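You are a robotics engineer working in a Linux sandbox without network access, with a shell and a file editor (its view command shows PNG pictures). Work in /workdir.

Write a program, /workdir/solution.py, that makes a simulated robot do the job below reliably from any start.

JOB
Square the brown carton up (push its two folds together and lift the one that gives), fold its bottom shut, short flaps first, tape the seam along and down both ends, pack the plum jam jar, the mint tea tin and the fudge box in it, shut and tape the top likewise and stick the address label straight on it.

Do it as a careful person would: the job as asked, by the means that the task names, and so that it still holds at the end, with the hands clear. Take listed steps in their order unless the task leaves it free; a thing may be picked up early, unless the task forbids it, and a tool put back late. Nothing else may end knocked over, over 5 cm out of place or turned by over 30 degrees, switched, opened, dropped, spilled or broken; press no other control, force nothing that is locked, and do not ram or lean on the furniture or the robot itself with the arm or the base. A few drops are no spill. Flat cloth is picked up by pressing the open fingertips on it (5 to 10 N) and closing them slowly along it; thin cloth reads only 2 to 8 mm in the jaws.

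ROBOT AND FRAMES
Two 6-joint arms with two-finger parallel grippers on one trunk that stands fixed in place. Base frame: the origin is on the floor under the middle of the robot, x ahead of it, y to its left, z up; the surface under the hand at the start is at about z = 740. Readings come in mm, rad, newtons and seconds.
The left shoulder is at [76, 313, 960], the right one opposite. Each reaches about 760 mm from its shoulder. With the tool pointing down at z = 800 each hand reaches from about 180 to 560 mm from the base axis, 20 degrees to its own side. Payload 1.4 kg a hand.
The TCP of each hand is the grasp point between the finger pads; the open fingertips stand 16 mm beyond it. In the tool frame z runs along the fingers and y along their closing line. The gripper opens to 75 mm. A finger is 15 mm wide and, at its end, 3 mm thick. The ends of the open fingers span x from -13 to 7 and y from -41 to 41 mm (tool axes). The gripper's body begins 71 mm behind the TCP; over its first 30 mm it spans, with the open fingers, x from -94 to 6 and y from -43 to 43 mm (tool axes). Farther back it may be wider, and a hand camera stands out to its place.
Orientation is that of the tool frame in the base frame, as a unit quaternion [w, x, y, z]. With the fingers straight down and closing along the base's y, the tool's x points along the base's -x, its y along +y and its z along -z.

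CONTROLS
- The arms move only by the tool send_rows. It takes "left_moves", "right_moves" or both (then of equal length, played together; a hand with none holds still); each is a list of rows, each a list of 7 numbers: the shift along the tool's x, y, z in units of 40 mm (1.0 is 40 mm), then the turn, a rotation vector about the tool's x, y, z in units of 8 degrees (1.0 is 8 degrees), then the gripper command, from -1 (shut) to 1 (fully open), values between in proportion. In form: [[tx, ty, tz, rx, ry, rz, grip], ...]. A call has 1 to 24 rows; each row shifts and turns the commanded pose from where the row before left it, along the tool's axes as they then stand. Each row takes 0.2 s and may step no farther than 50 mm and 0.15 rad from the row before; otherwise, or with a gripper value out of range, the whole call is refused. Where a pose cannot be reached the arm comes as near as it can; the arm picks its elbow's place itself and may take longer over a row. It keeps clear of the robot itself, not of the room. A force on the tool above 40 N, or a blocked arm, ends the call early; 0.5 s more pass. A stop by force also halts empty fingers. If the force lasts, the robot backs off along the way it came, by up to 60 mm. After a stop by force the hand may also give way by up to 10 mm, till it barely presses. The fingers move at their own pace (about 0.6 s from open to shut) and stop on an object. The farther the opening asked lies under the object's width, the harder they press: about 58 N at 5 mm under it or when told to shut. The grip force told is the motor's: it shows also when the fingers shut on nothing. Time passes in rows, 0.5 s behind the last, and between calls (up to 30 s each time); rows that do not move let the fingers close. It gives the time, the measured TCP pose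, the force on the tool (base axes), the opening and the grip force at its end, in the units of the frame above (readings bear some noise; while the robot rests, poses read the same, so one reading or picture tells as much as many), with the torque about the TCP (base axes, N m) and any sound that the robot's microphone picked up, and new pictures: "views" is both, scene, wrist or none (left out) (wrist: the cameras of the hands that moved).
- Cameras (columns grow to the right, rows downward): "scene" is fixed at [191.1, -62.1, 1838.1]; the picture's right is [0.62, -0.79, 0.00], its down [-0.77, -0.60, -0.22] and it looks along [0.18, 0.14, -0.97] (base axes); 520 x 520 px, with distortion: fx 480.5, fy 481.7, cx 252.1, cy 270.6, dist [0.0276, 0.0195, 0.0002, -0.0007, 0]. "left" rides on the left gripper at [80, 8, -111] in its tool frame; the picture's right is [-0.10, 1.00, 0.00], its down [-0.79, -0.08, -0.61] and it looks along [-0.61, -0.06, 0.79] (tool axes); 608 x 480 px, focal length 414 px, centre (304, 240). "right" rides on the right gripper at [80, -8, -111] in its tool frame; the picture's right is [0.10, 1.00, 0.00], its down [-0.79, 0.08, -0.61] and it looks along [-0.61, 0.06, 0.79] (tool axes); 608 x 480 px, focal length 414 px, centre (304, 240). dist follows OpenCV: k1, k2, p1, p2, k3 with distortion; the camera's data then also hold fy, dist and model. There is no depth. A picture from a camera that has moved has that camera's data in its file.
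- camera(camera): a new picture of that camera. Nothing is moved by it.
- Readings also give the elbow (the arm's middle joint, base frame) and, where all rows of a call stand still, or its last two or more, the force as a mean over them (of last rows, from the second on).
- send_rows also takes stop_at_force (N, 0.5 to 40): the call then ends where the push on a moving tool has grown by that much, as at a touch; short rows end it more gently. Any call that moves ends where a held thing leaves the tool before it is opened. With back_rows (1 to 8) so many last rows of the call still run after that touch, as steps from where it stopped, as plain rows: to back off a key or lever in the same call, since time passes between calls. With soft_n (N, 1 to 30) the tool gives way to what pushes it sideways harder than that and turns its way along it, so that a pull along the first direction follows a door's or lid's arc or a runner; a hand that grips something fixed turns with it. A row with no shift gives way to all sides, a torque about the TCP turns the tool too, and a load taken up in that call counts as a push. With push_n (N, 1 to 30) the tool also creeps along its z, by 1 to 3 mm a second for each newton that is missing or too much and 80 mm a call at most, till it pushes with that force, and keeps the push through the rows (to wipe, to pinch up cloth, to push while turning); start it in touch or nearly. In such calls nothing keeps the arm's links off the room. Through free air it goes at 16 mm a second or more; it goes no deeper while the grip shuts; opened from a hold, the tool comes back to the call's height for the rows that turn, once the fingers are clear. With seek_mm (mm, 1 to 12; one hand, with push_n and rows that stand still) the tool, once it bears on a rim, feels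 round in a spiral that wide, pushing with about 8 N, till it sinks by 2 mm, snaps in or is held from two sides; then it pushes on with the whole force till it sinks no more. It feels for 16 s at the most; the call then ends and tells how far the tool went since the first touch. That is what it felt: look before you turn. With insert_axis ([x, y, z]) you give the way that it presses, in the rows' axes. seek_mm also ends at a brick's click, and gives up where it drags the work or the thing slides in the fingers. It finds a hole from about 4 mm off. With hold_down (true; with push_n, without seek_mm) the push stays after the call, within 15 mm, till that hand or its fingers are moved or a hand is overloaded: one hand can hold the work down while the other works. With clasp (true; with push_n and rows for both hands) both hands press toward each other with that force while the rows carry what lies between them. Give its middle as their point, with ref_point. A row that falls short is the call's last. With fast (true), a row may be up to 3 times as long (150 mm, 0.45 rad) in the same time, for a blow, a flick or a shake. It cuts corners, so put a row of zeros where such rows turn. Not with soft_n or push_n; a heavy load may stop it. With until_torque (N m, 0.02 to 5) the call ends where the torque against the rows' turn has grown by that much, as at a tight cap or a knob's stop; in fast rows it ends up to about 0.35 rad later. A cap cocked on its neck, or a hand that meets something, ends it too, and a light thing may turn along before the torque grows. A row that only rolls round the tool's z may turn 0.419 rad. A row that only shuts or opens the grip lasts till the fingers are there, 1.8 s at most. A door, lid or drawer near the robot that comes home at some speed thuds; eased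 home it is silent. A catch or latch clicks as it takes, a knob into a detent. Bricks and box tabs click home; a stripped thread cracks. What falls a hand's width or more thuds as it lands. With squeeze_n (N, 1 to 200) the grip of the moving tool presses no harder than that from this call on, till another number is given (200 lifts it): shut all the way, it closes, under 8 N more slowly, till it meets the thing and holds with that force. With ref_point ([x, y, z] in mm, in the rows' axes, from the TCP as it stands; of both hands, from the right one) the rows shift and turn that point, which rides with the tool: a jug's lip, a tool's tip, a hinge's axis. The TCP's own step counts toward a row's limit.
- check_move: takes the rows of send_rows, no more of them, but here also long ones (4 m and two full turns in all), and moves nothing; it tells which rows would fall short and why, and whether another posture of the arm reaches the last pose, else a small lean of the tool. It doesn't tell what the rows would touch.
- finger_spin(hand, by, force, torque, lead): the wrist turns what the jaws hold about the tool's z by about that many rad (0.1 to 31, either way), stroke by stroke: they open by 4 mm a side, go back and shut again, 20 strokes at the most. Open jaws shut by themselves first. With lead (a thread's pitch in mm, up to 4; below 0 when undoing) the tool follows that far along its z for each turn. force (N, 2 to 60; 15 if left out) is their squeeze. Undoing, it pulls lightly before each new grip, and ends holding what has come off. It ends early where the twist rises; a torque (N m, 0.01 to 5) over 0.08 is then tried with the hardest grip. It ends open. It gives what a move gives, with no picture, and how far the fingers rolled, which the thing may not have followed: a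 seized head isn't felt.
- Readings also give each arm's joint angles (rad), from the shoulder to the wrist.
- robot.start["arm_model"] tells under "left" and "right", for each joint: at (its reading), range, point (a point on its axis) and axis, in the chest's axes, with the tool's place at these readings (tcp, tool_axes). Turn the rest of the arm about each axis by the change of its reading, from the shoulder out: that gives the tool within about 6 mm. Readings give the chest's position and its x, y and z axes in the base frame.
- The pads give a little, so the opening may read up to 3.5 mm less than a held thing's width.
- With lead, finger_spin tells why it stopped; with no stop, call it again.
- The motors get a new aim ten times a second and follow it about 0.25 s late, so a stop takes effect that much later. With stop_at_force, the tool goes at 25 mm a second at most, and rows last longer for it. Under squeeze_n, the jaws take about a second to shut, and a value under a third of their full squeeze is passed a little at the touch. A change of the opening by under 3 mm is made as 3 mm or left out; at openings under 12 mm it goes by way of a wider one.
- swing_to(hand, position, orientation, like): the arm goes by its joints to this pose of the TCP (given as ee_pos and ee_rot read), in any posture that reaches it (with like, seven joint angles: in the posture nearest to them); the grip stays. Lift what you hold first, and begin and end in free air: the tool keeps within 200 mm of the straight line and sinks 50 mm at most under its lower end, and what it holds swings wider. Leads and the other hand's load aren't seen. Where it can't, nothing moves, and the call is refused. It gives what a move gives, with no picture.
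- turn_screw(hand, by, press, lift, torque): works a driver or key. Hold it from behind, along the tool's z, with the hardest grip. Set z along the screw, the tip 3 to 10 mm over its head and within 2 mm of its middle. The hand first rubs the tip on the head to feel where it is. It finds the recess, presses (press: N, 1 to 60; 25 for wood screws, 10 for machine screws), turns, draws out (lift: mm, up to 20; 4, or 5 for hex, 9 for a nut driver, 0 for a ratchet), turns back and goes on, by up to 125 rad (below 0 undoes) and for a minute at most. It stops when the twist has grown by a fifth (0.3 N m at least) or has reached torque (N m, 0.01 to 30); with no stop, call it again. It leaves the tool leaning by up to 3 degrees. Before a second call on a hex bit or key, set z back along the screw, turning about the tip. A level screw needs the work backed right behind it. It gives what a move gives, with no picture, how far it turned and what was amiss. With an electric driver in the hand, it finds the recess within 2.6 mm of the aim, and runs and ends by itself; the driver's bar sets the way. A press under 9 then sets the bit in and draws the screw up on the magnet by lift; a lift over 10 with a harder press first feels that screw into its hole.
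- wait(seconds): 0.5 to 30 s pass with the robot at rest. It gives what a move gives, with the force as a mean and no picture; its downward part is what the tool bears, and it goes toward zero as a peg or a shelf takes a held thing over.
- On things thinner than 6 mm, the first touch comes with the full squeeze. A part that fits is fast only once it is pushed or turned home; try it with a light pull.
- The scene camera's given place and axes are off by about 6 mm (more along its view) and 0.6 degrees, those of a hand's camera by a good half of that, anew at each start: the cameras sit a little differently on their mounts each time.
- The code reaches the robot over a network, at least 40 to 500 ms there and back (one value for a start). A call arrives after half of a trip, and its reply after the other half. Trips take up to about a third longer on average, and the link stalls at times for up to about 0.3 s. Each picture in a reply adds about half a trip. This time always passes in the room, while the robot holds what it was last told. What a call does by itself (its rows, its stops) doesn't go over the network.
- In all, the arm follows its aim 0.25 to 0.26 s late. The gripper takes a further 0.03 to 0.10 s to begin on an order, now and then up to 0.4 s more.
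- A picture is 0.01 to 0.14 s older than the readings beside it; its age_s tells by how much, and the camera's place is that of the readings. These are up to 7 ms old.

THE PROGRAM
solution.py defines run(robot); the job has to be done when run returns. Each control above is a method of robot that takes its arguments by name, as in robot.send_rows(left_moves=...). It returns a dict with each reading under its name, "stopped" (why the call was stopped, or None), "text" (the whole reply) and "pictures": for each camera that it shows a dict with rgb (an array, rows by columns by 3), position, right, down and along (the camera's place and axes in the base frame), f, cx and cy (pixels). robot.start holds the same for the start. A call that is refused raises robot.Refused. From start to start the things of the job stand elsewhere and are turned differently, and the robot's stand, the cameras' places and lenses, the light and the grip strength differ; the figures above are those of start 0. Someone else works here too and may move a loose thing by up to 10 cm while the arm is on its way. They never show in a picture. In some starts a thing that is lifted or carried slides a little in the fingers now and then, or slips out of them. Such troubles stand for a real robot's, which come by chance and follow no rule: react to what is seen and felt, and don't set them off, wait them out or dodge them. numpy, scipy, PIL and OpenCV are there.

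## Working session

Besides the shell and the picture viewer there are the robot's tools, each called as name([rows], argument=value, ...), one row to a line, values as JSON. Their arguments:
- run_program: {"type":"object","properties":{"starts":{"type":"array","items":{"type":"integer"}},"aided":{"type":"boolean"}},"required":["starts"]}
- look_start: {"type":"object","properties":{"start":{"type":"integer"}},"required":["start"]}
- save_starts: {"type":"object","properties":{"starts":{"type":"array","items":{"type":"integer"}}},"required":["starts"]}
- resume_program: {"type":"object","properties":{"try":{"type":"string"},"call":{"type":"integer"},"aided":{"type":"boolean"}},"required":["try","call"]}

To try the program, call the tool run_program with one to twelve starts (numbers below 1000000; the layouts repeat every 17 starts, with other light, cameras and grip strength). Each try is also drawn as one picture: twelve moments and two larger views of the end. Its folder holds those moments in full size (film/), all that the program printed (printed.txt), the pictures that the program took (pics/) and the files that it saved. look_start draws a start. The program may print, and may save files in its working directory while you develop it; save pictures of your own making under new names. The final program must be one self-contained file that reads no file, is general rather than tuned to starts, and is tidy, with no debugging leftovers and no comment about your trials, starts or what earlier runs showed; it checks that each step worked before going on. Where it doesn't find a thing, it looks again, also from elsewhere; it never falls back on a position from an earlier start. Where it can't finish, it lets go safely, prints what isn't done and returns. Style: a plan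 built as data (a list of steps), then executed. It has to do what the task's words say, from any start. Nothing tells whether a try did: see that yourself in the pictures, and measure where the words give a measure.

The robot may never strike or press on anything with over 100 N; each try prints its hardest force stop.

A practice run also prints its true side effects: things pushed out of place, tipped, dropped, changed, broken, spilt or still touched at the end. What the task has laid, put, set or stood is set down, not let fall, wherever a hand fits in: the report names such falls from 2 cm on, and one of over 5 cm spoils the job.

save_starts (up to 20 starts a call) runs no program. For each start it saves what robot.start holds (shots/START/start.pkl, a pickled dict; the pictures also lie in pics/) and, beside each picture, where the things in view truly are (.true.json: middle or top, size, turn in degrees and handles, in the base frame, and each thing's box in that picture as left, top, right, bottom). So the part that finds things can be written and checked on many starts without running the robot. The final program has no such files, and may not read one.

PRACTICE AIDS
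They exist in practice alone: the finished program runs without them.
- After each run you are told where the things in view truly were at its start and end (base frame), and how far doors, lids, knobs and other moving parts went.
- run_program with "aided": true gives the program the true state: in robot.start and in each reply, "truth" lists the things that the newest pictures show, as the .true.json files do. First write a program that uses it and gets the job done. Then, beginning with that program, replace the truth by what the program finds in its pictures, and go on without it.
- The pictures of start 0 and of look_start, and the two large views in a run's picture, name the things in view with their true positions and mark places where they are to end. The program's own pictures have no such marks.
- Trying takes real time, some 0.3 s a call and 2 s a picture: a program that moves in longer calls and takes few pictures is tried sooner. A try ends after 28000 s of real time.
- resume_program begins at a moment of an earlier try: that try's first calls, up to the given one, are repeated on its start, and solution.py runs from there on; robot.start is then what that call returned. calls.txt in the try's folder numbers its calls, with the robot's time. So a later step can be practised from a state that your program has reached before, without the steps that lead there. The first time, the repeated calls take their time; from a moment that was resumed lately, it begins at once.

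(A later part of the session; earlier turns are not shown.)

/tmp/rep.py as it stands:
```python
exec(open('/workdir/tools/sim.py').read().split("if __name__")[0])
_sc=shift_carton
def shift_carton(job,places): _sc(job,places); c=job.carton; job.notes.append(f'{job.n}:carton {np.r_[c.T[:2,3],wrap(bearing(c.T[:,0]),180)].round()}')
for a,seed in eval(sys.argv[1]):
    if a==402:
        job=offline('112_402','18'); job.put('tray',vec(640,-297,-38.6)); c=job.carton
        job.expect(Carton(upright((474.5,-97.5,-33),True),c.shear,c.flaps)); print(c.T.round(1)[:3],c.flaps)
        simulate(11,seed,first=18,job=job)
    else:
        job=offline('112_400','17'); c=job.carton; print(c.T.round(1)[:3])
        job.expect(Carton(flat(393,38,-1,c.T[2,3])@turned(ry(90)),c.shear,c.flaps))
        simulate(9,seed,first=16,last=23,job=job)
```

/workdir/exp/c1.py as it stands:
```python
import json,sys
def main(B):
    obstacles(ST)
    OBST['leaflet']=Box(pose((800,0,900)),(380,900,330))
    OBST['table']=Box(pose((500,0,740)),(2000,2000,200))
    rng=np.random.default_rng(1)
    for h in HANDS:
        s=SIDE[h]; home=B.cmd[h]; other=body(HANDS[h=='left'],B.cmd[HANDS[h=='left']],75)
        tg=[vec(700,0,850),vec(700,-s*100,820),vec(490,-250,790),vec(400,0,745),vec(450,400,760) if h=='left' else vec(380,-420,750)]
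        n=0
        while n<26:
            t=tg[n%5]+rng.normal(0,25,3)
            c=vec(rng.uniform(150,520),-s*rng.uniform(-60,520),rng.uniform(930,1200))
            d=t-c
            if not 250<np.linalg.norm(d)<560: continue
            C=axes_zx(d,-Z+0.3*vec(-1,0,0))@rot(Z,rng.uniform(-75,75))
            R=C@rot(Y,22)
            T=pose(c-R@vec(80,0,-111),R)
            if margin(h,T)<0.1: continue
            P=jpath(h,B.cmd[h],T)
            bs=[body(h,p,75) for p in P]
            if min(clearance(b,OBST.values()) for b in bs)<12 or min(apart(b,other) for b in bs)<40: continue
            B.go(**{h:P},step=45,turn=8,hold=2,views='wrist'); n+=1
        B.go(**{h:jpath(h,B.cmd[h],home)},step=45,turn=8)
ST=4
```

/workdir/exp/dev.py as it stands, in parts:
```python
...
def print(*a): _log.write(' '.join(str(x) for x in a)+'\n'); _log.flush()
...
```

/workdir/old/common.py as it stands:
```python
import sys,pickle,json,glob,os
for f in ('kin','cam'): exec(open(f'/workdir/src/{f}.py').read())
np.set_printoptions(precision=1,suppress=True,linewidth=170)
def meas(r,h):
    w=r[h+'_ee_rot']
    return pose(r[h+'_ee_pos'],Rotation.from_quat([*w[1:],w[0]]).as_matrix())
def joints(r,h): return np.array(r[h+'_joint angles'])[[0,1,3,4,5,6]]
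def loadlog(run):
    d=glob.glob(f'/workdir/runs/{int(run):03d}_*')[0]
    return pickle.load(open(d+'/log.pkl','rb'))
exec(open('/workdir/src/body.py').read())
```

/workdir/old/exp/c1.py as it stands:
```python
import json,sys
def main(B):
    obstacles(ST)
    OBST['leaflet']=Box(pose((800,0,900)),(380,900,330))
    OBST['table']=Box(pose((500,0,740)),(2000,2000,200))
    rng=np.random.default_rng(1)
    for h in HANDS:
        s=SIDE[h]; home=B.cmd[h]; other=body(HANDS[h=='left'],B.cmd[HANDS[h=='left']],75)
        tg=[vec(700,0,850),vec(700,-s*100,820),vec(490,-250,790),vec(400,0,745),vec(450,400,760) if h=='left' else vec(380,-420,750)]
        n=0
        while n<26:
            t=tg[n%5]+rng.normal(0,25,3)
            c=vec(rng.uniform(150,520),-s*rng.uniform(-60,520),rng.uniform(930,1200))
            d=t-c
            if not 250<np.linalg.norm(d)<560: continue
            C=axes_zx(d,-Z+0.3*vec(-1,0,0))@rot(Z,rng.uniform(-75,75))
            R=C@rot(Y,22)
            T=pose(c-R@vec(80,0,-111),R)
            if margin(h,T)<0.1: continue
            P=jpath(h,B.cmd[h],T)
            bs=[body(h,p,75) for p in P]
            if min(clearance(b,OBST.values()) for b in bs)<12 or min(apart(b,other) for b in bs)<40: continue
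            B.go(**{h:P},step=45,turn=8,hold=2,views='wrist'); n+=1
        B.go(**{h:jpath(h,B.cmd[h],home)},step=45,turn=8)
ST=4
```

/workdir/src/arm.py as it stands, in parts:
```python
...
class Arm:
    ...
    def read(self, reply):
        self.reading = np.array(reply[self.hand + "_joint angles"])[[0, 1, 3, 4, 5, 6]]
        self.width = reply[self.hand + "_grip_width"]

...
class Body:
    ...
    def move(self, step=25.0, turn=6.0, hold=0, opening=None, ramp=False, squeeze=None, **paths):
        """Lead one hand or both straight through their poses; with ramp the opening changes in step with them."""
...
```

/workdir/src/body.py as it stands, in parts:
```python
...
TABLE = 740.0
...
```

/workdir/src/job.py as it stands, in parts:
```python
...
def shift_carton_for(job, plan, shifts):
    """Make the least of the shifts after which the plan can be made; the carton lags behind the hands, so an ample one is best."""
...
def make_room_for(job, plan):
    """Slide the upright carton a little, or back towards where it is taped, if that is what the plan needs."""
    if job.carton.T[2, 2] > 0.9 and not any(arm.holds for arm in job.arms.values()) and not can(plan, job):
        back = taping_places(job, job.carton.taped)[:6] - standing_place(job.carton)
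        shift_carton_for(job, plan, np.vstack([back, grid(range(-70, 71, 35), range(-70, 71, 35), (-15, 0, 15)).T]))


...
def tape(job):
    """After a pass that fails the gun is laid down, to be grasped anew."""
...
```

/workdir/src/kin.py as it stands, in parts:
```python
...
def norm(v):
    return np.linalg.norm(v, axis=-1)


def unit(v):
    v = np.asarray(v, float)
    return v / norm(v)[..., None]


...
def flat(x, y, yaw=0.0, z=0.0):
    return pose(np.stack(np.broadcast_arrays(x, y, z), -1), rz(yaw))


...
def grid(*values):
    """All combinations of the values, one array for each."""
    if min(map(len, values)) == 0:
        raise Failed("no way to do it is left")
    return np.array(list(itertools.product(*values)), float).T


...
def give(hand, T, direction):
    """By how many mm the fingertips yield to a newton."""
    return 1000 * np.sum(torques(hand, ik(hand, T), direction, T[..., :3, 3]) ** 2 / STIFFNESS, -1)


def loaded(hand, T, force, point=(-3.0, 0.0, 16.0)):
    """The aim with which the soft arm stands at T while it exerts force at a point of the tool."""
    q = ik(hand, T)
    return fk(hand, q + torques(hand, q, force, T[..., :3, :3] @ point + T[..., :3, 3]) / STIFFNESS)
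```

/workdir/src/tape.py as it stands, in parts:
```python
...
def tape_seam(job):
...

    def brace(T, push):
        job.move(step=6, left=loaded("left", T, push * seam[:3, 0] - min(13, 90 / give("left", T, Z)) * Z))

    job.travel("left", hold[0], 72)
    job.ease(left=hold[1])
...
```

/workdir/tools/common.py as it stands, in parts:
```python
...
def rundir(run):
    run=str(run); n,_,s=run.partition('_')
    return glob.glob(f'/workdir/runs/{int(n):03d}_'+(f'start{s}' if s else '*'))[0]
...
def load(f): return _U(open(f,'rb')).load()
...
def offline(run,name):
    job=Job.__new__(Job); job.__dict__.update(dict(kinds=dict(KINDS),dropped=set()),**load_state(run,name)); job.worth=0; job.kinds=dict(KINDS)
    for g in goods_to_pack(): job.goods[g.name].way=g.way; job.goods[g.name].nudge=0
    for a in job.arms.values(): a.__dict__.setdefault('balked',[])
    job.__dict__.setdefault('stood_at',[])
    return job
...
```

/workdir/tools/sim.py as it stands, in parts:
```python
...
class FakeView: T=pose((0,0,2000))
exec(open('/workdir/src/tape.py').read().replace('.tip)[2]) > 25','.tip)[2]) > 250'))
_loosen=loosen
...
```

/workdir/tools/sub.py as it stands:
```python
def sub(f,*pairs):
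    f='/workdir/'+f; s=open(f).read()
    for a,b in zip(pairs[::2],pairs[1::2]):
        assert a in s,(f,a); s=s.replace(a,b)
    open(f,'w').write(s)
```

```bash
cd /workdir && grep -i -n -B2 -A4 "leaflet" exp/c1.py | cut -c1-200 | head -30; python3 - <<'E'
import json,glob,numpy as np,cv2
# closest, most frontal view of the leaflet's last panel in start 430 (leaflet place from the job's estimate)
exec(open('/workdir/tools/common.py').read())
best=[]
for run in ('121_430','121_429','121_432','120_420','120_413'):
    job=offline(run,'31'); F=flat(*job.places['leaflet'],TABLE); b=job.things['leaflet'][0]; 
    for f in glob.glob(rundir(run)+'/pics/*t.png'):
        j=json.load(open(f[:-4]+'.json')); p=np.array(j['position']); d=b.T[:3,3]-p; c=unit(d)@np.array(j['along'])
        if c>0.85: best.append((norm(d),f))
best.sort(); print([(round(a),f[14:]) for a,f in best[:6]])
T=[cv2.imread(f) for _,f in best[:2]]
cv2.imwrite('/tmp/o.png',np.hstack(T))
E
```

```text
2-def main(B):
3-    obstacles(ST)
4:    OBST['leaflet']=Box(pose((800,0,900)),(380,900,330))
5-    OBST['table']=Box(pose((500,0,740)),(2000,2000,200))
6-    rng=np.random.default_rng(1)
7-    for h in HANDS:
8-        s=SIDE[h]; home=B.cmd[h]; other=body(HANDS[h=='left'],B.cmd[HANDS[h=='left']],75)Traceback (most recent call last):
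  File "<stdin>", line 6, in <module>
  File "<string>", line 22, in offline
  File "<string>", line 17, in load_state
FileNotFoundError: [Errno 2] No such file or directory: '/workdir/runs/120_start413/state_31.pkl'
```

```bash
cd /workdir && python3 - <<'E'
exec(open('/workdir/tools/common.py').read())
best=[]
for run in ('121_430','121_429','121_432','120_420','120_417','121_427','121_425'):
    job=offline(run,'31'); b=job.things['leaflet'][0]
    for f in glob.glob(rundir(run)+'/pics/*t.png'):
        j=json.load(open(f[:-4]+'.json')); p=np.array(j['position']); d=b.T[:3,3]-p; c=unit(d)@np.array(j['along'])
        if c>0.8: best.append((norm(d),f))
best.sort(); print([(round(a),f[14:]) for a,f in best[:6]])
T=[cv2.imread(f) for _,f in best[:2]]
cv2.imwrite('/tmp/o.png',np.hstack(T))
E
```

```text
[(327, '121_start429/pics/703_left.png'), (370, '121_start429/pics/705_left.png'), (371, '121_start425/pics/707_left.png'), (375, '120_start417/pics/041_right.png'), (383, '121_start429/pics/380_left.png'), (402, '121_start425/pics/709_left.png')]
```

View /tmp/o.png

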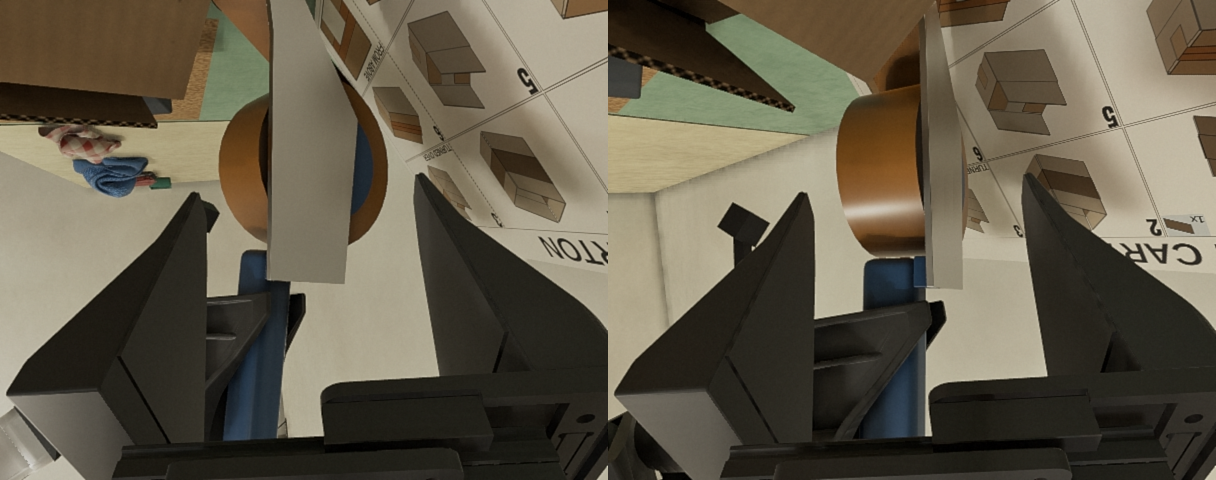

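```bash
cd /workdir && cp -r src old/src_0215 && python3 - <<'E'
exec(open('tools/sub.py').read().split("if __name__")[0])
sub('src/tape.py','''    def brace(T, push):
        job.move(step=6, left=loaded("left", T, push * seam[:3, 0] - min(13, 90 / give("left", T, Z)) * Z))
''','''    def brace(T, push):
        with contextlib.suppress(Astray):  # an arm that stops short of this aim presses all the same
            job.move(step=6, left=loaded("left", T, push * seam[:3, 0] - min(13, 90 / give("left", T, Z)) * Z))
''')
sub('src/job.py','''        shift_carton_for(job, plan, np.vstack([back, grid(range(-70, 71, 35), range(-70, 71, 35), (-15, 0, 15)).T]))
''','''        shifts = np.vstack([back, grid(range(-70, 71, 35), range(-70, 71, 35), (-15, 0, 15)).T])
        shift_carton_for(job, plan, shifts[norm(shifts * (1, 1, 2)) > 20])
''')
E
tools/b exp/all.py; grep -n "^def norm" -A3 src/kin.py; grep -n "class Astray" -A3 src/kin.py; tools/par /tmp/rep.py '[(402,0),(402,1)]' | grep "^L"
```

```text
47:def norm(v):
48-    return np.linalg.norm(v, axis=-1)
49-
50-
32:class Astray(Failed):
33-    """The arm has not come to where it was sent."""
34-
35-
L11/0 ok 49s 19:!plan_taking>plan_setting_ready no room or reach for the hands; 19:carton [458 -100 -39]; 32:carton [317 -117 -68]
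L11/1 ok 55s 19:!plan_taking>plan_setting_ready no room or reach for the hands; 19:carton [473 -99 -49]; 27:carton [458 -100 -33]; 32:carton [304 -102 -2]
```

```bash
cd /workdir && cat src/ORDER && wc -l $(cat src/ORDER) && grep -n -i -E "print\(|open\(|imwrite|pickle|np\.save|debug|TODO|trial|start [0-9]|run [0-9]|truth|earlier|practice" $(cat src/ORDER) | head -40
```

```text
src/kin.py src/cam.py src/body.py src/arm.py src/calib.py src/fit.py src/carton.py src/survey.py src/square.py
src/gun.py
src/turn.py
src/flaps.py
src/tape.py
src/pack.py
src/label.py
src/find.py
src/tray.py
src/see.py src/watch.py src/job.py
   235 src/kin.py
    64 src/cam.py
   203 src/body.py
   380 src/arm.py
   120 src/calib.py
    94 src/fit.py
    47 src/carton.py
    77 src/survey.py
   192 src/square.py
   127 src/gun.py
   145 src/turn.py
   217 src/flaps.py
   133 src/tape.py
   187 src/pack.py
    82 src/label.py
   151 src/find.py
    53 src/tray.py
    96 src/see.py
   222 src/watch.py
   417 src/job.py
  3242 total
src/job.py:363:        print(f"trouble as I {what}: {error}")
src/job.py:414:        print("The carton is packed, taped and labelled.")
src/job.py:417:        print(f"I could not {job.left[0].what}: {error}. Not done: {'; '.join(step.what for step in job.left)}.")
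```

```bash
cd /workdir && cat src/kin.py src/cam.py src/body.py src/calib.py src/fit.py
```

```text
import collections
import contextlib
import itertools
import re

import cv2
import numpy as np
from scipy.ndimage import uniform_filter
from scipy.spatial.distance import cdist
from scipy.spatial.transform import Rotation

# ---------------------------------------------------------------- geometry (mm, degrees)

X, Y, Z = np.eye(3)
HANDS = ("left", "right")
OTHER = {"left": "right", "right": "left"}
FINGERS_DOWN = np.diag([-1.0, 1.0, -1.0])


class Failed(Exception):
    """A step could not be done."""


class Cramped(Failed):
    """No plan can be made from where the things stand."""


class Blocked(Cramped):
    """No free way was found; nothing has moved."""


class Astray(Failed):
    """The arm has not come to where it was sent."""


def can(plan, *args):
    with contextlib.suppress(Failed):
        plan(*args)
        return True
    return False


def vec(*a):
    return np.array(a, float)


def norm(v):
    return np.linalg.norm(v, axis=-1)


def unit(v):
    v = np.asarray(v, float)
    return v / norm(v)[..., None]


def sin(deg):
    return np.sin(np.radians(deg))


def cos(deg):
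    return np.cos(np.radians(deg))


def bearing(v):
    return np.degrees(np.arctan2(v[1], v[0]))


def wrap(deg, period=360.0):
    return (deg + period / 2) % period - period / 2


def about(k, rad):
    """Rotation matrices about the k-th axis."""
    c, s = np.cos(rad), np.sin(rad)
    i, j = (k + 1) % 3, (k + 2) % 3
    R = np.zeros(np.shape(rad) + (3, 3))
    R[..., k, k] = 1
    R[..., i, i] = R[..., j, j] = c
    R[..., i, j], R[..., j, i] = -s, s
    return R


def rx(deg):
    return about(0, np.radians(deg))


def ry(deg):
    return about(1, np.radians(deg))


def rz(deg):
    return about(2, np.radians(deg))


def rotvec(R):
    return np.degrees(Rotation.from_matrix(R).as_rotvec())


def from_rotvec(deg):
    return Rotation.from_rotvec(np.radians(deg)).as_matrix()


def pose(p=(0, 0, 0), R=np.eye(3)):
    p = np.asarray(p, float)
    T = np.zeros(np.broadcast_shapes(p.shape[:-1], R.shape[:-2]) + (4, 4))
    T[..., :3, :3], T[..., :3, 3], T[..., 3, 3] = R, p, 1
    return T


def flat(x, y, yaw=0.0, z=0.0):
    return pose(np.stack(np.broadcast_arrays(x, y, z), -1), rz(yaw))


def inv(T):
    return np.linalg.inv(T)


def apply(T, p):
    return np.asarray(p, float) @ T[:3, :3].T + T[:3, 3]


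def shifted(T, d):
    return pose(T[..., :3, 3] + d, T[..., :3, :3])


def blend(A, B, s):
    return pose(A[:3, 3] * (1 - s) + B[:3, 3] * s,
                A[:3, :3] @ from_rotvec(s * rotvec(A[:3, :3].T @ B[:3, :3])))


def gap(A, B):
    """Distance and angle between two poses."""
    return norm(A[:3, 3] - B[:3, 3]), norm(rotvec(A[:3, :3].T @ B[:3, :3]))


def turned(R):
    return pose((0, 0, 0), R)


def axes_zx(z, x):
    z = unit(z)
    x = unit(x - z * np.sum(x * z, -1, keepdims=True))
    return np.stack([x, np.cross(z, x), z], -1)


def down(yaw=0.0, lean=0.0, roll=0.0):
    """Fingers down; lean swings the tips towards yaw, roll turns the hand about its fingers."""
    return rz(yaw) @ ry(-np.asarray(lean)) @ rz(roll) @ FINGERS_DOWN


def grid(*values):
    """All combinations of the values, one array for each."""
    if min(map(len, values)) == 0:
        raise Failed("no way to do it is left")
    return np.array(list(itertools.product(*values)), float).T


def nearest(options, wish, scale=1.0):
    return options[np.argsort(norm((options - wish) * scale), kind="stable")]


# ---------------------------------------------------------------- arm model (joints in rad)

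SIDE = {"left": -1.0, "right": 1.0}
LOW = vec(-2.583, -1.536, 0.035, -1.536, 0.035, -2.059)
HIGH = vec(3.019, 2.059, 3.054, 1.536, 3.107, 2.059)
STIFFNESS = vec(80, 80, 80, 10, 10, 10)
UPPER, FORE, FORE_UP, WRIST, REACH, CRANK = 264.0, 245.0, 60.0, 74.0, 166.3, 44.0
TOOL_AT_ZERO = np.column_stack([-Z, Y, X])
BASE_SHIFT = {hand: np.zeros(3) for hand in HANDS}  # set by the calibration


def arm_base(hand):
    return vec(60.0, -300.0 * SIDE[hand], 960.0) + BASE_SHIFT[hand]


def chain(hand, q):
    """Tool pose, a point on each joint's axis, and each axis."""
    s, q = SIDE[hand], np.moveaxis(q, -1, 0)
    R1 = about(2, s * q[0])
    shoulder = arm_base(hand) + R1 @ (20.0 * X)
    elbow = shoulder + R1 @ about(1, q[1]) @ (UPPER * Z)
    pitch = q[1] + q[2] - np.pi / 2
    wrist = elbow + R1 @ about(1, pitch) @ vec(FORE, 0, FORE_UP)
    R4 = R1 @ about(1, pitch + q[3])
    centre = wrist + R4 @ (WRIST * X)
    R = R4 @ about(2, -s * (q[4] - np.pi / 2)) @ about(0, s * q[5]) @ TOOL_AT_ZERO
    across = R1[..., 1]
    points = np.stack([0 * centre + arm_base(hand), shoulder, elbow, wrist, centre, centre], -2)
    axes = np.stack([s * R1[..., 2], across, across, across, -s * R4[..., 2], s * R[..., 2]], -2)
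    return pose(centre + R @ vec(CRANK, 0, REACH), R), points, axes


def fk(hand, q):
    return chain(hand, q)[0]


def ik(hand, T):
    """Joint angles of the elbow-up posture; beyond reach the elbow comes out straight."""
    s, R = SIDE[hand], T[..., :3, :3]
    w = T[..., :3, 3] - R @ vec(CRANK, 0, REACH) - arm_base(hand)
    a = np.arctan2(w[..., 1], w[..., 0])
    M = about(2, -a) @ R @ TOOL_AT_ZERO.T
    pitch = np.arctan2(-M[..., 2, 0], M[..., 0, 0])
    pitch = pitch + 2 * np.pi * (pitch < -np.pi / 2)
    r = norm(w[..., :2]) - 20.0 - WRIST * np.cos(pitch)
    h = w[..., 2] + WRIST * np.sin(pitch)
    d, fore = np.hypot(r, h), np.hypot(FORE, FORE_UP)
    q2 = np.arctan2(r, h) - np.arccos(np.clip((UPPER**2 + d * d - fore**2) / (2 * UPPER * d), -1, 1))
    q3 = np.arccos(np.clip((d * d - UPPER**2 - fore**2) / (2 * UPPER * fore), -1, 1)) + np.arctan2(FORE_UP, FORE)
    return np.stack([s * a, q2, q3, pitch - q2 - q3 + np.pi / 2,
                     np.pi / 2 - s * np.arcsin(np.clip(M[..., 1, 0], -1, 1)),
                     s * np.arctan2(-M[..., 1, 2], M[..., 1, 1])], -1)


def margin(q):
    """How far the joints stand inside their ranges and the arm's stretch."""
    return np.minimum(np.minimum(q - LOW, HIGH - q).min(-1), q[..., 2] - 0.45)


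def torques(hand, q, force, point):
    _, p, a = chain(hand, q)
    lever = (np.asarray(point)[..., None, :] - p) / 1000.0
    return np.sum(a * np.cross(lever, np.asarray(force)[..., None, :]), -1)


def give(hand, T, direction):
    """By how many mm the fingertips yield to a newton."""
    return 1000 * np.sum(torques(hand, ik(hand, T), direction, T[..., :3, 3]) ** 2 / STIFFNESS, -1)


def loaded(hand, T, force, point=(-3.0, 0.0, 16.0)):
    """The aim with which the soft arm stands at T while it exerts force at a point of the tool."""
    q = ik(hand, T)
    return fk(hand, q + torques(hand, q, force, T[..., :3, :3] @ point + T[..., :3, 3]) / STIFFNESS)

# ---------------------------------------------------------------- cameras


JAW_OUTLINE = ((8, 18, 3), (-12, 18, 3), (8, -52, 24), (-96, -52, 24))


class View:
    """One picture with the camera that took it."""

    hand = tint = edges = None

    def __init__(self, pic):
        self.rgb = np.asarray(pic["rgb"])
        self.K = np.array([[pic["f"], 0, pic["cx"]], [0, pic.get("fy", pic["f"]), pic["cy"]], [0, 0, 1.0]])
        self.dist = np.array(pic.get("dist", np.zeros(5)), float)
        u, _, vt = np.linalg.svd(np.column_stack([pic["right"], pic["down"], pic["along"]]))
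        self.T = pose(pic["position"], u @ vt)
        self.mask = np.ones(self.rgb.shape[:2], np.uint8)  # 0 where the robot is in the way

    def mask_points(self, points):
        cv2.fillConvexPoly(self.mask, cv2.convexHull(self.project(points).astype(np.int32)), 0)

    def mask_box(self, box):
        (h, w), eye = self.mask.shape, self.T[:3, 3]
        hidden = box.hides(eye + 3000 * self.rays(grid(range(2, w, 4), range(2, h, 4)).T), eye).reshape(-1, len(range(2, h, 4)))
        self.mask[cv2.resize(np.uint8(hidden.T), (w, h)) > 0] = 0

    def mask_jaws(self, opening, pad=4.0):
        for s in (1, -1):
            corners = [(x, s * (opening / 2 + y), z) for x, z, thick in JAW_OUTLINE for y in (-pad, thick + pad)]
            self.mask_points(apply(self.T @ inv(self.held), corners) - pad * self.T[:3, 1])
        self.mask[-105:] = 0

    def mask_balls(self, balls):
        for ball, (x, y, depth) in zip(balls, apply(inv(self.T), balls[:, :3])):
            if depth > 0.6 * np.hypot(x, y):
                radius = self.K[0, 0] * (ball[3] + 5) * norm(vec(x, y, depth)) / depth**2
                cv2.circle(self.mask, self.project(ball[:3]).astype(int).tolist(), int(radius), 0, -1)

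    def project(self, pts):
        c = apply(inv(self.T), pts)
        z = np.maximum(c[..., 2], 1.0)
        x, y = c[..., 0] / z, c[..., 1] / z
        k1, k2, p1, p2, k3 = self.dist
        r2 = np.minimum(x * x + y * y, 1.5)
        g = 1 + r2 * (k1 + r2 * (k2 + r2 * k3))
        xd = x * g + 2 * p1 * x * y + p2 * (r2 + 2 * x * x)
        yd = y * g + p1 * (r2 + 2 * y * y) + 2 * p2 * x * y
        return np.stack([self.K[0, 0] * xd + self.K[0, 2] - 0.5, self.K[1, 1] * yd + self.K[1, 2] - 0.5], -1)

    def rays(self, px):
        px = np.asarray(px, float)
        n = cv2.undistortPoints((px + 0.5).reshape(-1, 1, 2), self.K, self.dist).reshape(px.shape)
        return np.concatenate([n, np.ones(px.shape[:-1] + (1,))], -1) @ self.T[:3, :3].T

    def on_level(self, px, z):
        d = self.rays(px)
        return self.T[:3, 3] + d * ((z - self.T[2, 3]) / d[..., 2])[..., None]

    def sample(self, pts, img=None, border=0):
        px = self.project(pts).astype(np.float32)
        return cv2.remap(self.rgb if img is None else img, px[..., 0], px[..., 1], cv2.INTER_LINEAR,
                         borderValue=border)

# ---------------------------------------------------------------- shapes and clearance

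TABLE = 740.0
OPEN = 75.0
TIP = vec(-3.0, 0.0, 16.0)
TOE = vec(5.0, 0.0, 15.0)  # the corner of the fingers' ends on the camera's side
FINGERTIP = np.array([  # x, y beyond the pad, z, radius
    [-10, 1.5, 13, 3], [4, 1.5, 13, 3], [-15, 3, 4, 4], [-6, 3, 4, 4], [3, 3, 4, 4]], float)
FINGER = np.array([
    [-22, 5, -7, 6], [-11, 5, -7, 6], [1, 5, -7, 6], [-33, 8, -21, 8], [-17, 8, -21, 8], [-1, 8, -21, 8],
    [-50, 10, -37, 10], [-27, 10, -37, 10], [-3, 10, -37, 10], [-86, 12, -54, 13], [-60, 12, -54, 13],
    [-33, 12, -54, 13], [-6, 12, -54, 13], [3, 20, -54, 5], [3, 15, -38, 4]], float)
PALM = np.array([[x, y, -72, 15] for x in (-83, -46, -9) for y in (-31, 0, 31)]
                + [[x, y, -62, 6] for x in (-90, 2) for y in (-39, 39)] + [[-84, 0, -94, 16], [-44, 0, -105, 31], [-44, 0, -135, 31], [-44, 0, -168, 31]]
                + [[x, 0, -118, 7] for x in (0, 20, 40, 60)] + [[85, 0, -116, 18]], float)
N_TIP, N_FINGER = 2 * len(FINGERTIP), 2 * (len(FINGERTIP) + len(FINGER))
LINK_RADII = vec(38, 36, 30, 36, 36, 32, 32, 34, 38, 42, 48, 40, 40, 50, 50)
NOTHING = np.zeros((0, 4))


YAW, LEAN, TWIST = grid(range(-180, 180, 15), range(0, 91, 10), range(-180, 180, 20))
YAW, LEAN, TWIST = (a[(LEAN > 0) | (YAW == 0)] for a in (YAW, LEAN, TWIST))
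ATTITUDES = down(YAW, LEAN, TWIST - YAW)


def tip_at(p, R):
    """The tool pose that puts the middle of the fingers' ends at p."""
    return pose(np.asarray(p, float) - R @ TIP, R)


def overhang(normal, R):
    """How far the corners of the shut fingers' ends stand out against a surface's normal."""
    return np.sum(np.abs(np.sum(R * normal[..., None], -2)) * vec(9, 3, 0), -1, keepdims=True)


def touch_at(p, normal, R):
    """The tool pose in which the shut fingers' ends just touch a surface at p."""
    return tip_at(p + normal * overhang(normal, R), R)


def toes(p, towards, slant, lean, side):
    """Poses with the toe at p, the fingers' flat slanting towards a direction, and the fingers leaning across it."""
    R = axes_zx(towards * sin(slant)[:, None] - Z * cos(slant)[:, None], side[:, None] * np.cross(Z, towards)) @ ry(-lean)
    return pose(p - R @ TOE, R)


def hand_balls(opening):
    jaws = [(part + vec(0, opening / 2, 0, 0)) * vec(1, s, 1, 1) for part in (FINGERTIP, FINGER) for s in (1, -1)]
    return np.vstack(jaws + [PALM])


def placed(T, balls):
    p = balls[:, :3] @ np.swapaxes(T[..., :3, :3], -1, -2) + T[..., None, :3, 3]
    return np.concatenate([p, np.broadcast_to(balls[:, 3:], p.shape[:-1] + (1,))], -1)


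def body(hand, q, opening, load=NOTHING):
    """Spheres round the fingertips, the fingers, the hand, the arm and the load, in this order."""
    T, p, a = chain(hand, q)
    p, a = np.moveaxis(p, -2, 0), np.moveaxis(a, -2, 0)
    ahead = -SIDE[hand] * a[4]
    pts = [p[4] + ahead * 50, p[4] + ahead * 72, (p[3] + p[4]) / 2, p[3] + a[3] * 15, p[3] - a[3] * 15]
    pts += [p[3] + (p[2] - p[3]) * s for s in (0.15, 0.32, 0.5, 0.7, 0.85, 1.0)]
    pts += [p[2] + (p[1] - p[2]) * s for s in (0.3, 0.6, 1.0)] + [p[0] - 40 * Z]
    pts = np.stack(pts, -2)
    links = np.concatenate([pts, np.broadcast_to(LINK_RADII[:, None], pts.shape[:-1] + (1,))], -1)
    return np.concatenate([placed(T, hand_balls(opening)), links, placed(T, load)], -2)


def bulky(balls):
    """The robot keeps its arms' links farther from each other than they need to be."""
    return balls + np.interp(balls[..., 3:], (20, 30, 38, 42), (4, 10, 12, 28)) * vec(0, 0, 0, 1)


class Box:
    def __init__(self, T, size):
        self.T, self.half = T, np.asarray(size, float) / 2

    def bounds(self):
        return self.T[:3, 3] + np.outer((-1, 1), np.abs(self.T[:3, :3]) @ self.half)

    def beyond(self, points):
        return np.abs(self.T[:3, :3].T @ (points - self.T[:3, 3:])) - self.half[:, None]

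    def distances(self, balls):
        """The gap to each ball; here the balls stand in columns."""
        d = self.beyond(balls[:3])
        return np.sqrt(np.sum(np.maximum(d, 0) ** 2, 0)) + np.minimum(d.max(0), 0) - balls[3]

    def crossings(self, start, d):
        return np.sort([(-self.half - start) / d, (self.half - start) / d], 0)

    def hides(self, points, eye):
        d = (eye - points) @ self.T[:3, :3] + 1e-9
        near, far = self.crossings(apply(inv(self.T), points), d)
        return np.maximum(near.max(-1), 3 / norm(d)) < np.minimum(far.min(-1), 1)


class Cylinder(Box):
    def beyond(self, points):
        x, y, z = self.T[:3, :3].T @ (points - self.T[:3, 3:])
        return np.array([np.hypot(x, y), np.abs(z)]) - self.half[1:, None]

    def crossings(self, start, d):
        p, v = start[:, :2], d[:, :2]
        middle = -np.sum(p * v, 1) / np.sum(v * v, 1)
        width = np.sqrt(np.maximum((self.half[0] - 1) ** 2 - norm(p + middle[:, None] * v) ** 2, 0)) / norm(v)
        return np.stack([(middle - width, middle + width), super().crossings(start, d)[..., 2]], -1)


class Balls:
    def __init__(self, balls):
        self.balls = balls

    def bounds(self):
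        return np.min(self.balls[:, :3] - self.balls[:, 3:], 0), np.max(self.balls[:, :3] + self.balls[:, 3:], 0)

    def distances(self, balls):
        gaps = cdist(self.balls[:, :3], balls[:3].T)
        gaps -= self.balls[:, 3:]
        return gaps.min(0) - balls[3]

    def hides(self, points, eye):
        d, centres = unit(points - eye), self.balls[:, :3] - eye
        depth = np.clip(d @ centres.T, 0, norm(points - eye)[:, None] - 3)
        return (norm(centres - depth[..., None] * d[:, None]) < self.balls[:, 3]).any(-1)


class Mount(Box):
    """A part that carries the arms; their thick roots do not count against it."""

    def distances(self, balls):
        return super().distances(balls) + 500 * (balls[3] >= 40)


def standing(T, size, foot=TABLE):
    """A box that stands where T does."""
    return Box(pose((T[0, 3], T[1, 3], foot + size[2] / 2), T[:3, :3]), size)


def clearance(balls, shapes, far=50.0):
    """The least gap between each set of balls and the shapes, where it is under far."""
    columns = np.ascontiguousarray(balls.reshape(-1, 4).T)
    lows, highs = columns[:3] - columns[3] - far, columns[:3] + columns[3] + far
    lowest, highest, gaps = lows.min(1), highs.max(1), np.full(columns.shape[1], far)
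    for shape in shapes:
        low, high = shape.bounds()
        if np.all(lowest < high) and np.all(highest > low):
            near = np.flatnonzero(np.all((lows < high[:, None]) & (highs > low[:, None]), 0))
            gaps[near] = np.minimum(gaps[near], shape.distances(columns[:, near]))
    return gaps.reshape(balls.shape[:-1]).min(-1)


LATTICE = grid(np.linspace(-1, 1, 7), (-1, 1), np.linspace(-1, 1, 4)).T
CHEST = Mount(pose((50, 0, 834)), (224, 864, 66))
TRUNK = [CHEST, Box(pose((-35, 0, 1200)), (40, 40, 800)), *(Mount(pose((65, y, 935)), (110, 110, 150)) for y in (-300, 300))]
TABLETOP = Box(pose((500, 0, TABLE - 100)), (3000, 3000, 200))


# ---------------------------------------------------------------- paths

def between(a, b, step=0.04):
    return np.linspace(a, b, int(np.abs(b - a).max() / step) + 2)


def find_path(start, goal, room, rng):
    """Joint waypoints from start to goal; room tells for postures how much clearance they have to spare."""
    ends = np.minimum(room(np.array([start, goal])), 0) - 1.5

    def free(a, b):
        q = between(a, b)
        allowed = [slack * np.clip(1.5 - np.abs(q - end).max(1) / 0.25, 0, 1) for end, slack in zip((start, goal), ends)]
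        return np.all(room(q) >= np.minimum(*allowed))

    trees = [[(start, None)], [(goal, None)]]
    path = [start, goal] if free(start, goal) else None
    for n in range(2500):
        if path:
            break
        grown, far = trees[n % 2], trees[1 - n % 2]
        aim = start + (goal - start) * rng.random() + rng.normal(0, 0.25 + n / 1500, 6) - vec(0, 0.2, 0.1, 0, 0, 0)
        near = min(grown, key=lambda node: norm(node[0] - aim))
        aim = near[0] + (aim - near[0]) * min(1, rng.uniform(0.15, 0.9) / norm(aim - near[0]))
        aim = np.clip(aim, np.maximum(LOW, vec(-9, -9, 0.5, -9, -9, -9)) + 0.12, HIGH - 0.12)
        if not free(near[0], aim):
            continue
        grown.append((aim, near))
        meet = min(far, key=lambda node: norm(node[0] - aim))
        if free(aim, meet[0]):
            halves = [[], []]
            for half, node in zip(halves, (grown[-1], meet)[::-1 if n % 2 else 1]):
                while node:
                    half.append(node[0])
                    node = node[1]
            path = halves[0][::-1] + halves[1]
    if not path:
        raise Blocked("no free way for the arm")
    short = [path[0]]
    while len(path) > 1:
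        path = path[next((k for k in range(len(path) - 1, 1, -1) if free(path[0], path[k])), 1):]
        short.append(path[0])
    return short

# ---------------------------------------------------------------- self-calibration

SEEN_TIPS = np.array([[6.0, -39.4, 16.0], [6.0, 39.6, 16.0]])
DOUBT = [0.6, 0.5, 0.5, 3, 3, 3, 3, 3, 4, 0.3, 0.3, 0.3, 3, 3, 4]  # joints, camera place and turn, arm's place
PLAY = 0.13


def feature_tracks(views):
    """Rows of (point, view, column, row) for spots that show in several pictures."""
    sift, found = cv2.SIFT_create(1800, contrastThreshold=0.015), []
    for view in views:
        keys, d = sift.detectAndCompute(cv2.cvtColor(view.rgb, cv2.COLOR_RGB2GRAY), view.mask)
        d = np.zeros((0, 128), np.float32) if d is None else d
        found.append((np.reshape([k.pt for k in keys], (-1, 2)) - 0.25, np.sqrt(d / d.sum(1, keepdims=True))))
    parent = {}

    def root(a):
        while parent.setdefault(a, a) != a:
            a = parent[a]
        return a

    for i, j in itertools.combinations(range(len(views)), 2):
        if min(len(found[i][0]), len(found[j][0])) < 12:
            continue
        ra, rb = unit(views[i].rays(found[i][0])), unit(views[j].rays(found[j][0]))
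        planes = unit(np.cross(ra, views[j].T[:3, 3] - views[i].T[:3, 3]))
        d = np.where(np.abs(planes @ rb.T) < 0.14, 1 - found[i][1] @ found[j][1].T, 1.0)
        best, two = d.argmin(1), np.partition(d, 1, axis=1)
        a = np.nonzero((two[:, 0] < 0.62 * two[:, 1]) & (d.argmin(0)[best] == np.arange(len(d))))[0]
        if len(a) < 12:
            continue
        _, fits = cv2.findEssentialMat(found[i][0][a], found[j][0][best[a]], views[i].K, cv2.RANSAC, 0.999, 0.8)
        if fits is not None and fits.sum() >= max(12, 0.3 * len(a)):
            for k in a[fits.ravel() > 0]:
                parent[root((i, k))] = root((j, best[k]))
    groups = {}
    for a in list(parent):
        groups.setdefault(root(a), []).append(a)
    used, rows = np.zeros(len(views)), []
    for n, group in enumerate(sorted(groups.values(), key=len, reverse=True)):
        among = [i for i, _ in group]
        if len(set(among)) == len(among) and used[among].min() < 120:
            used[among] += 1
            rows += [(n, i, *found[i][0][k]) for i, k in group]
    return np.reshape(rows, (-1, 4))


def triangulate(cameras, point, view, rays):
    """The points, and by how much (rad) each ray misses its point; a ray misses what lies behind it by far."""
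    R, origin = cameras[view, :3, :3], cameras[view, :3, 3]
    d = unit(np.einsum("nij,nj->ni", R, rays))
    across = np.eye(3) - d[:, :, None] * d[:, None, :]
    A, b = np.zeros((point.max() + 1, 3, 3)), np.zeros((point.max() + 1, 3))
    np.add.at(A, point, across)
    np.add.at(b, point, np.einsum("nij,nj->ni", across, origin))
    P = np.linalg.solve(A + 1e-9 * np.eye(3), b[..., None])[..., 0]
    c = np.einsum("nji,nj->ni", R, P[point] - origin)
    return P, np.where(c[:, 2:] > 100, c[:, :2] / c[:, 2:] - rays[:, :2], 1)


def fingertip_pixels(views):
    """Where the open fingers end: they are dark in every picture, the background is not."""
    bright = np.sort([v.rgb.max(2) for v in views], 0)[-2].astype(np.float32)
    bright, tips = cv2.GaussianBlur(bright, (0, 0), 0.7), []
    for u, v in views[0].project(apply(views[0].T @ inv(views[0].held), SEEN_TIPS)).astype(int):
        patch = cv2.resize(bright[v - 40:v + 45, u - 45:u + 45], None, fx=4, fy=4)
        dark = patch < (np.percentile(patch, 3) + np.median(patch[:120])) / 2 + 5
        _, labels = cv2.connectedComponents(dark.astype(np.uint8))
        rows, cols = np.nonzero(labels == np.bincount(labels[-1][dark[-1]], minlength=1).argmax())
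        end = rows < rows.min() + 8
        tips.append((u - 45 + (cols[end].mean() - 1.5) / 4, v - 40 + (rows.min() - 1.5) / 4))
    return np.array(tips)


def calibrate(views, arms):
    """Fit each arm's offsets so that all pictures agree; gives the points that they share."""
    tracks = feature_tracks(views)
    if len(tracks) < 300:
        raise Failed("the pictures share too little to calibrate the arms")
    side = np.array([HANDS.index(v.hand) for v in views])
    readings, held, K = np.array([v.reading for v in views]), np.array([v.held for v in views]), views[0].K
    point, view = np.unique(tracks[:, 0], return_inverse=True)[1], tracks[:, 1].astype(int)
    rays = np.c_[(tracks[:, 2:] + 0.5 - K[:2, 2]) / K[0, 0], np.ones(len(tracks))]
    tips = [(fingertip_pixels([v for v in views if v.hand == h]) + 0.5 - K[:2, 2]) / K[0, 0] for h in HANDS]
    rest = [ik(h, pose(arm_base(h) + vec(300, 0, -50), FINGERS_DOWN)) for h in HANDS]
    spread = np.r_[DOUBT, DOUBT, np.full(6 * len(views), PLAY)]

    def unpack(x):
        own, play = (x * spread)[:30].reshape(2, 15), (x * spread)[30:].reshape(-1, 6)
        offsets, mounts = np.radians(own[:, :6]), pose(own[:, 6:9], from_rotvec(own[:, 9:12]))
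        shifts = own[:, 12:] + [(fk(h, q) - fk(h, q + o))[:3, 3] + 3 * Z for h, q, o in zip(HANDS, rest, offsets)]
        q = readings + offsets[side] + np.radians(play)
        tools = [shifted(fk(h, q), shift - BASE_SHIFT[h]) for h, shift in zip(HANDS, shifts)]
        return offsets, mounts, shifts, np.where(side[:, None, None], tools[1], tools[0]) @ held @ mounts[side]

    def misses(x):
        _, mounts, _, cameras = unpack(x)
        P, miss = triangulate(cameras, point, view, rays)
        seen = [apply(inv(held[side == k][0] @ mounts[k]), SEEN_TIPS) for k in (0, 1)]
        fingers = np.vstack([c[:, :2] / c[:, 2:] - t for c, t in zip(seen, tips)])
        return np.r_[miss.ravel() / 0.0012, fingers.ravel() / 0.003], P, miss

    x = np.zeros(len(spread))
    for n, scale in enumerate((40, 20, 10, 6, 4, 3, 2, 2, 2)):
        free = np.eye(len(x))[:30 if n < 4 else None]
        e, P, miss = misses(x)
        sound = (np.bincount(point, norm(miss) > 0.003 * scale) == 0) & (norm(P) < 2500)
        w = np.r_[np.repeat(sound[point], 2) / np.hypot(1, e[:-8] / scale), np.ones(8)]
        J = np.array([(misses(x + 1e-3 * d)[0] - e) * w for d in free]) / 1e-3
        x = x - np.linalg.solve(J @ J.T + np.eye(len(free)), J @ (e * w) + free @ x) @ free
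    _, P, miss = misses(x)
    if np.median(norm(miss)) > 0.002:
        raise Failed("the arms' pictures do not agree")
    offsets, mounts, shifts, cameras = unpack(x)
    for k, h in enumerate(HANDS):
        arms[h].recalibrate(offsets[k], mounts[k], shifts[k])
    for v, T in zip(views, cameras):
        v.T = T
    return P[np.bincount(point, norm(miss)) / np.bincount(point) < 0.002]

# ---------------------------------------------------------------- fitting outlines to pictures

def edge_map(view):
    """For each pixel, the strength and (doubled) direction of the edge there."""
    lab = cv2.cvtColor(view.rgb.astype(np.float32) / 255, cv2.COLOR_RGB2LAB)
    lab = cv2.GaussianBlur(lab, (0, 0), 0.9)
    gx, gy = (cv2.Sobel(lab, -1, *d) / 8 for d in ((1, 0), (0, 1)))
    power = np.sum(gx * gx + gy * gy, -1)
    floor = (0.4 + 2 * np.median(np.sqrt(power))) ** 2
    turn = np.dstack([np.sum(gx * gx - gy * gy, -1), 2 * np.sum(gx * gy, -1)])
    edges = turn / (power + floor + 0.45 * np.sqrt(power * floor) + 1e-6)[..., None]
    ridge = np.sqrt(power / cv2.dilate(power + 1e-6, np.ones((5, 5))))
    return edges * (ridge * view.mask)[..., None]


def edge_strength(view, points, tangents, blur):
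    """How strongly edges run along the tangents at the points (rows by columns)."""
    if view.edges is None:
        view.edges = edge_map(view)
    px = view.project(points).astype(np.float32)
    d = view.project(points[:len(tangents)] + tangents) - px[:len(tangents)]
    normal = np.stack([d[..., 1] ** 2 - d[..., 0] ** 2, -2 * d[..., 0] * d[..., 1]], -1) / (np.sum(d * d, -1)[..., None] + 1e-9)
    blur = blur or np.clip(0.3 * np.median(px.std(0)), 0.6, 6.0)
    return np.sum(normal * cv2.remap(cv2.GaussianBlur(view.edges, (0, 0), blur), px[..., 0], px[..., 1], cv2.INTER_LINEAR), -1)


def loop(points):
    """The segments of a closed line."""
    points = np.asarray(points, float)
    return np.stack([points, np.roll(points, -1, -2)], -2)


def rectangle(a, b, z=0.0):
    return np.array([(-a / 2, -b / 2, z), (a / 2, -b / 2, z), (a / 2, b / 2, z), (-a / 2, b / 2, z)])


def circle(radius, z=0.0, n=20):
    a = np.arange(n) * 360 / n
    return np.c_[radius * cos(a), radius * sin(a), np.full(n, z)]


def sides(radius, low, high, eyes, centre=0 * X):
    """The sides of an upright cylinder as they show from the eyes."""
    turns = [bearing(eye - centre) + np.degrees(np.arccos(min(radius / norm((eye - centre)[:2]), 1))) * way for eye in eyes for way in (-1, 1)]
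    return (centre + radius * rz(vec(*turns)) @ X)[:, None] + np.outer((low, high), Z)


def along_segments(segments, step):
    """Points along many sets of like segments, and the direction at each."""
    count = (norm(segments[0, :, 1] - segments[0, :, 0]) / step).astype(int) + 1
    share = np.concatenate([(np.arange(n) + 0.5) / n for n in count])[:, None]
    starts, ways = (np.repeat(a, count, 1) for a in (segments[:, :, 0], segments[:, :, 1] - segments[:, :, 0]))
    return starts + share * ways, unit(ways)


def carried(T, points):
    """Points of a frame, for one pose or many."""
    points = np.asarray(points, float)
    moved = points.reshape(-1, 3) @ np.swapaxes(T[..., :3, :3], -1, -2) + T[..., None, :3, 3]
    return moved.reshape(T.shape[:-2] + points.shape)


def in_sight(view, points, covers):
    px = view.project(points).round().astype(int)
    h, w = view.rgb.shape[:2]
    seen = (apply(inv(view.T), points)[:, 2] > 40) & (px.min(1) > 2) & (px[:, 0] < w - 3) & (px[:, 1] < h - 3)
    seen[seen] = view.mask[px[seen, 1], px[seen, 0]] > 0
    for shape in covers:
        seen &= ~shape.hides(points, view.T[:3, 3])
    return seen


def fit_outline(views, outline, guess, spread, covers=lambda x: (), rounds=14, tries=250):
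    """The parameters for which outline's segments lie best on the pictures' edges, and how well (0 to 1)."""
    rng, mean, cov = np.random.default_rng(1), np.array(guess, float), np.diag(np.square(spread))
    for n in range(rounds + 1):
        x = rng.multivariate_normal(mean, cov, tries * (4 if n == 0 else 1)) if n < rounds else mean[None]
        x[0] = mean
        points, tangents = along_segments(outline(x), 7)
        score, total, hiding = np.zeros(len(x)), 0, covers(mean)
        for view in views:
            seen = in_sight(view, points[0], hiding)
            if seen.sum() > 2:
                score += edge_strength(view, points[:, seen], tangents[:1, seen], None).sum(1)
                total += seen.sum()
        if total < 10:
            return mean, 0.0
        score = score / total - 0.002 * np.sum(((x - guess) / spread) ** 2, 1) * (n < rounds)
        if n < rounds:
            best = x[np.argsort(-score)[:tries // 10]]
            cov = 0.75 * (best - best.mean(0)).T @ (best - best.mean(0)) / len(best) + 0.25 * cov
            mean = best.mean(0)
    return mean, score[0]
```

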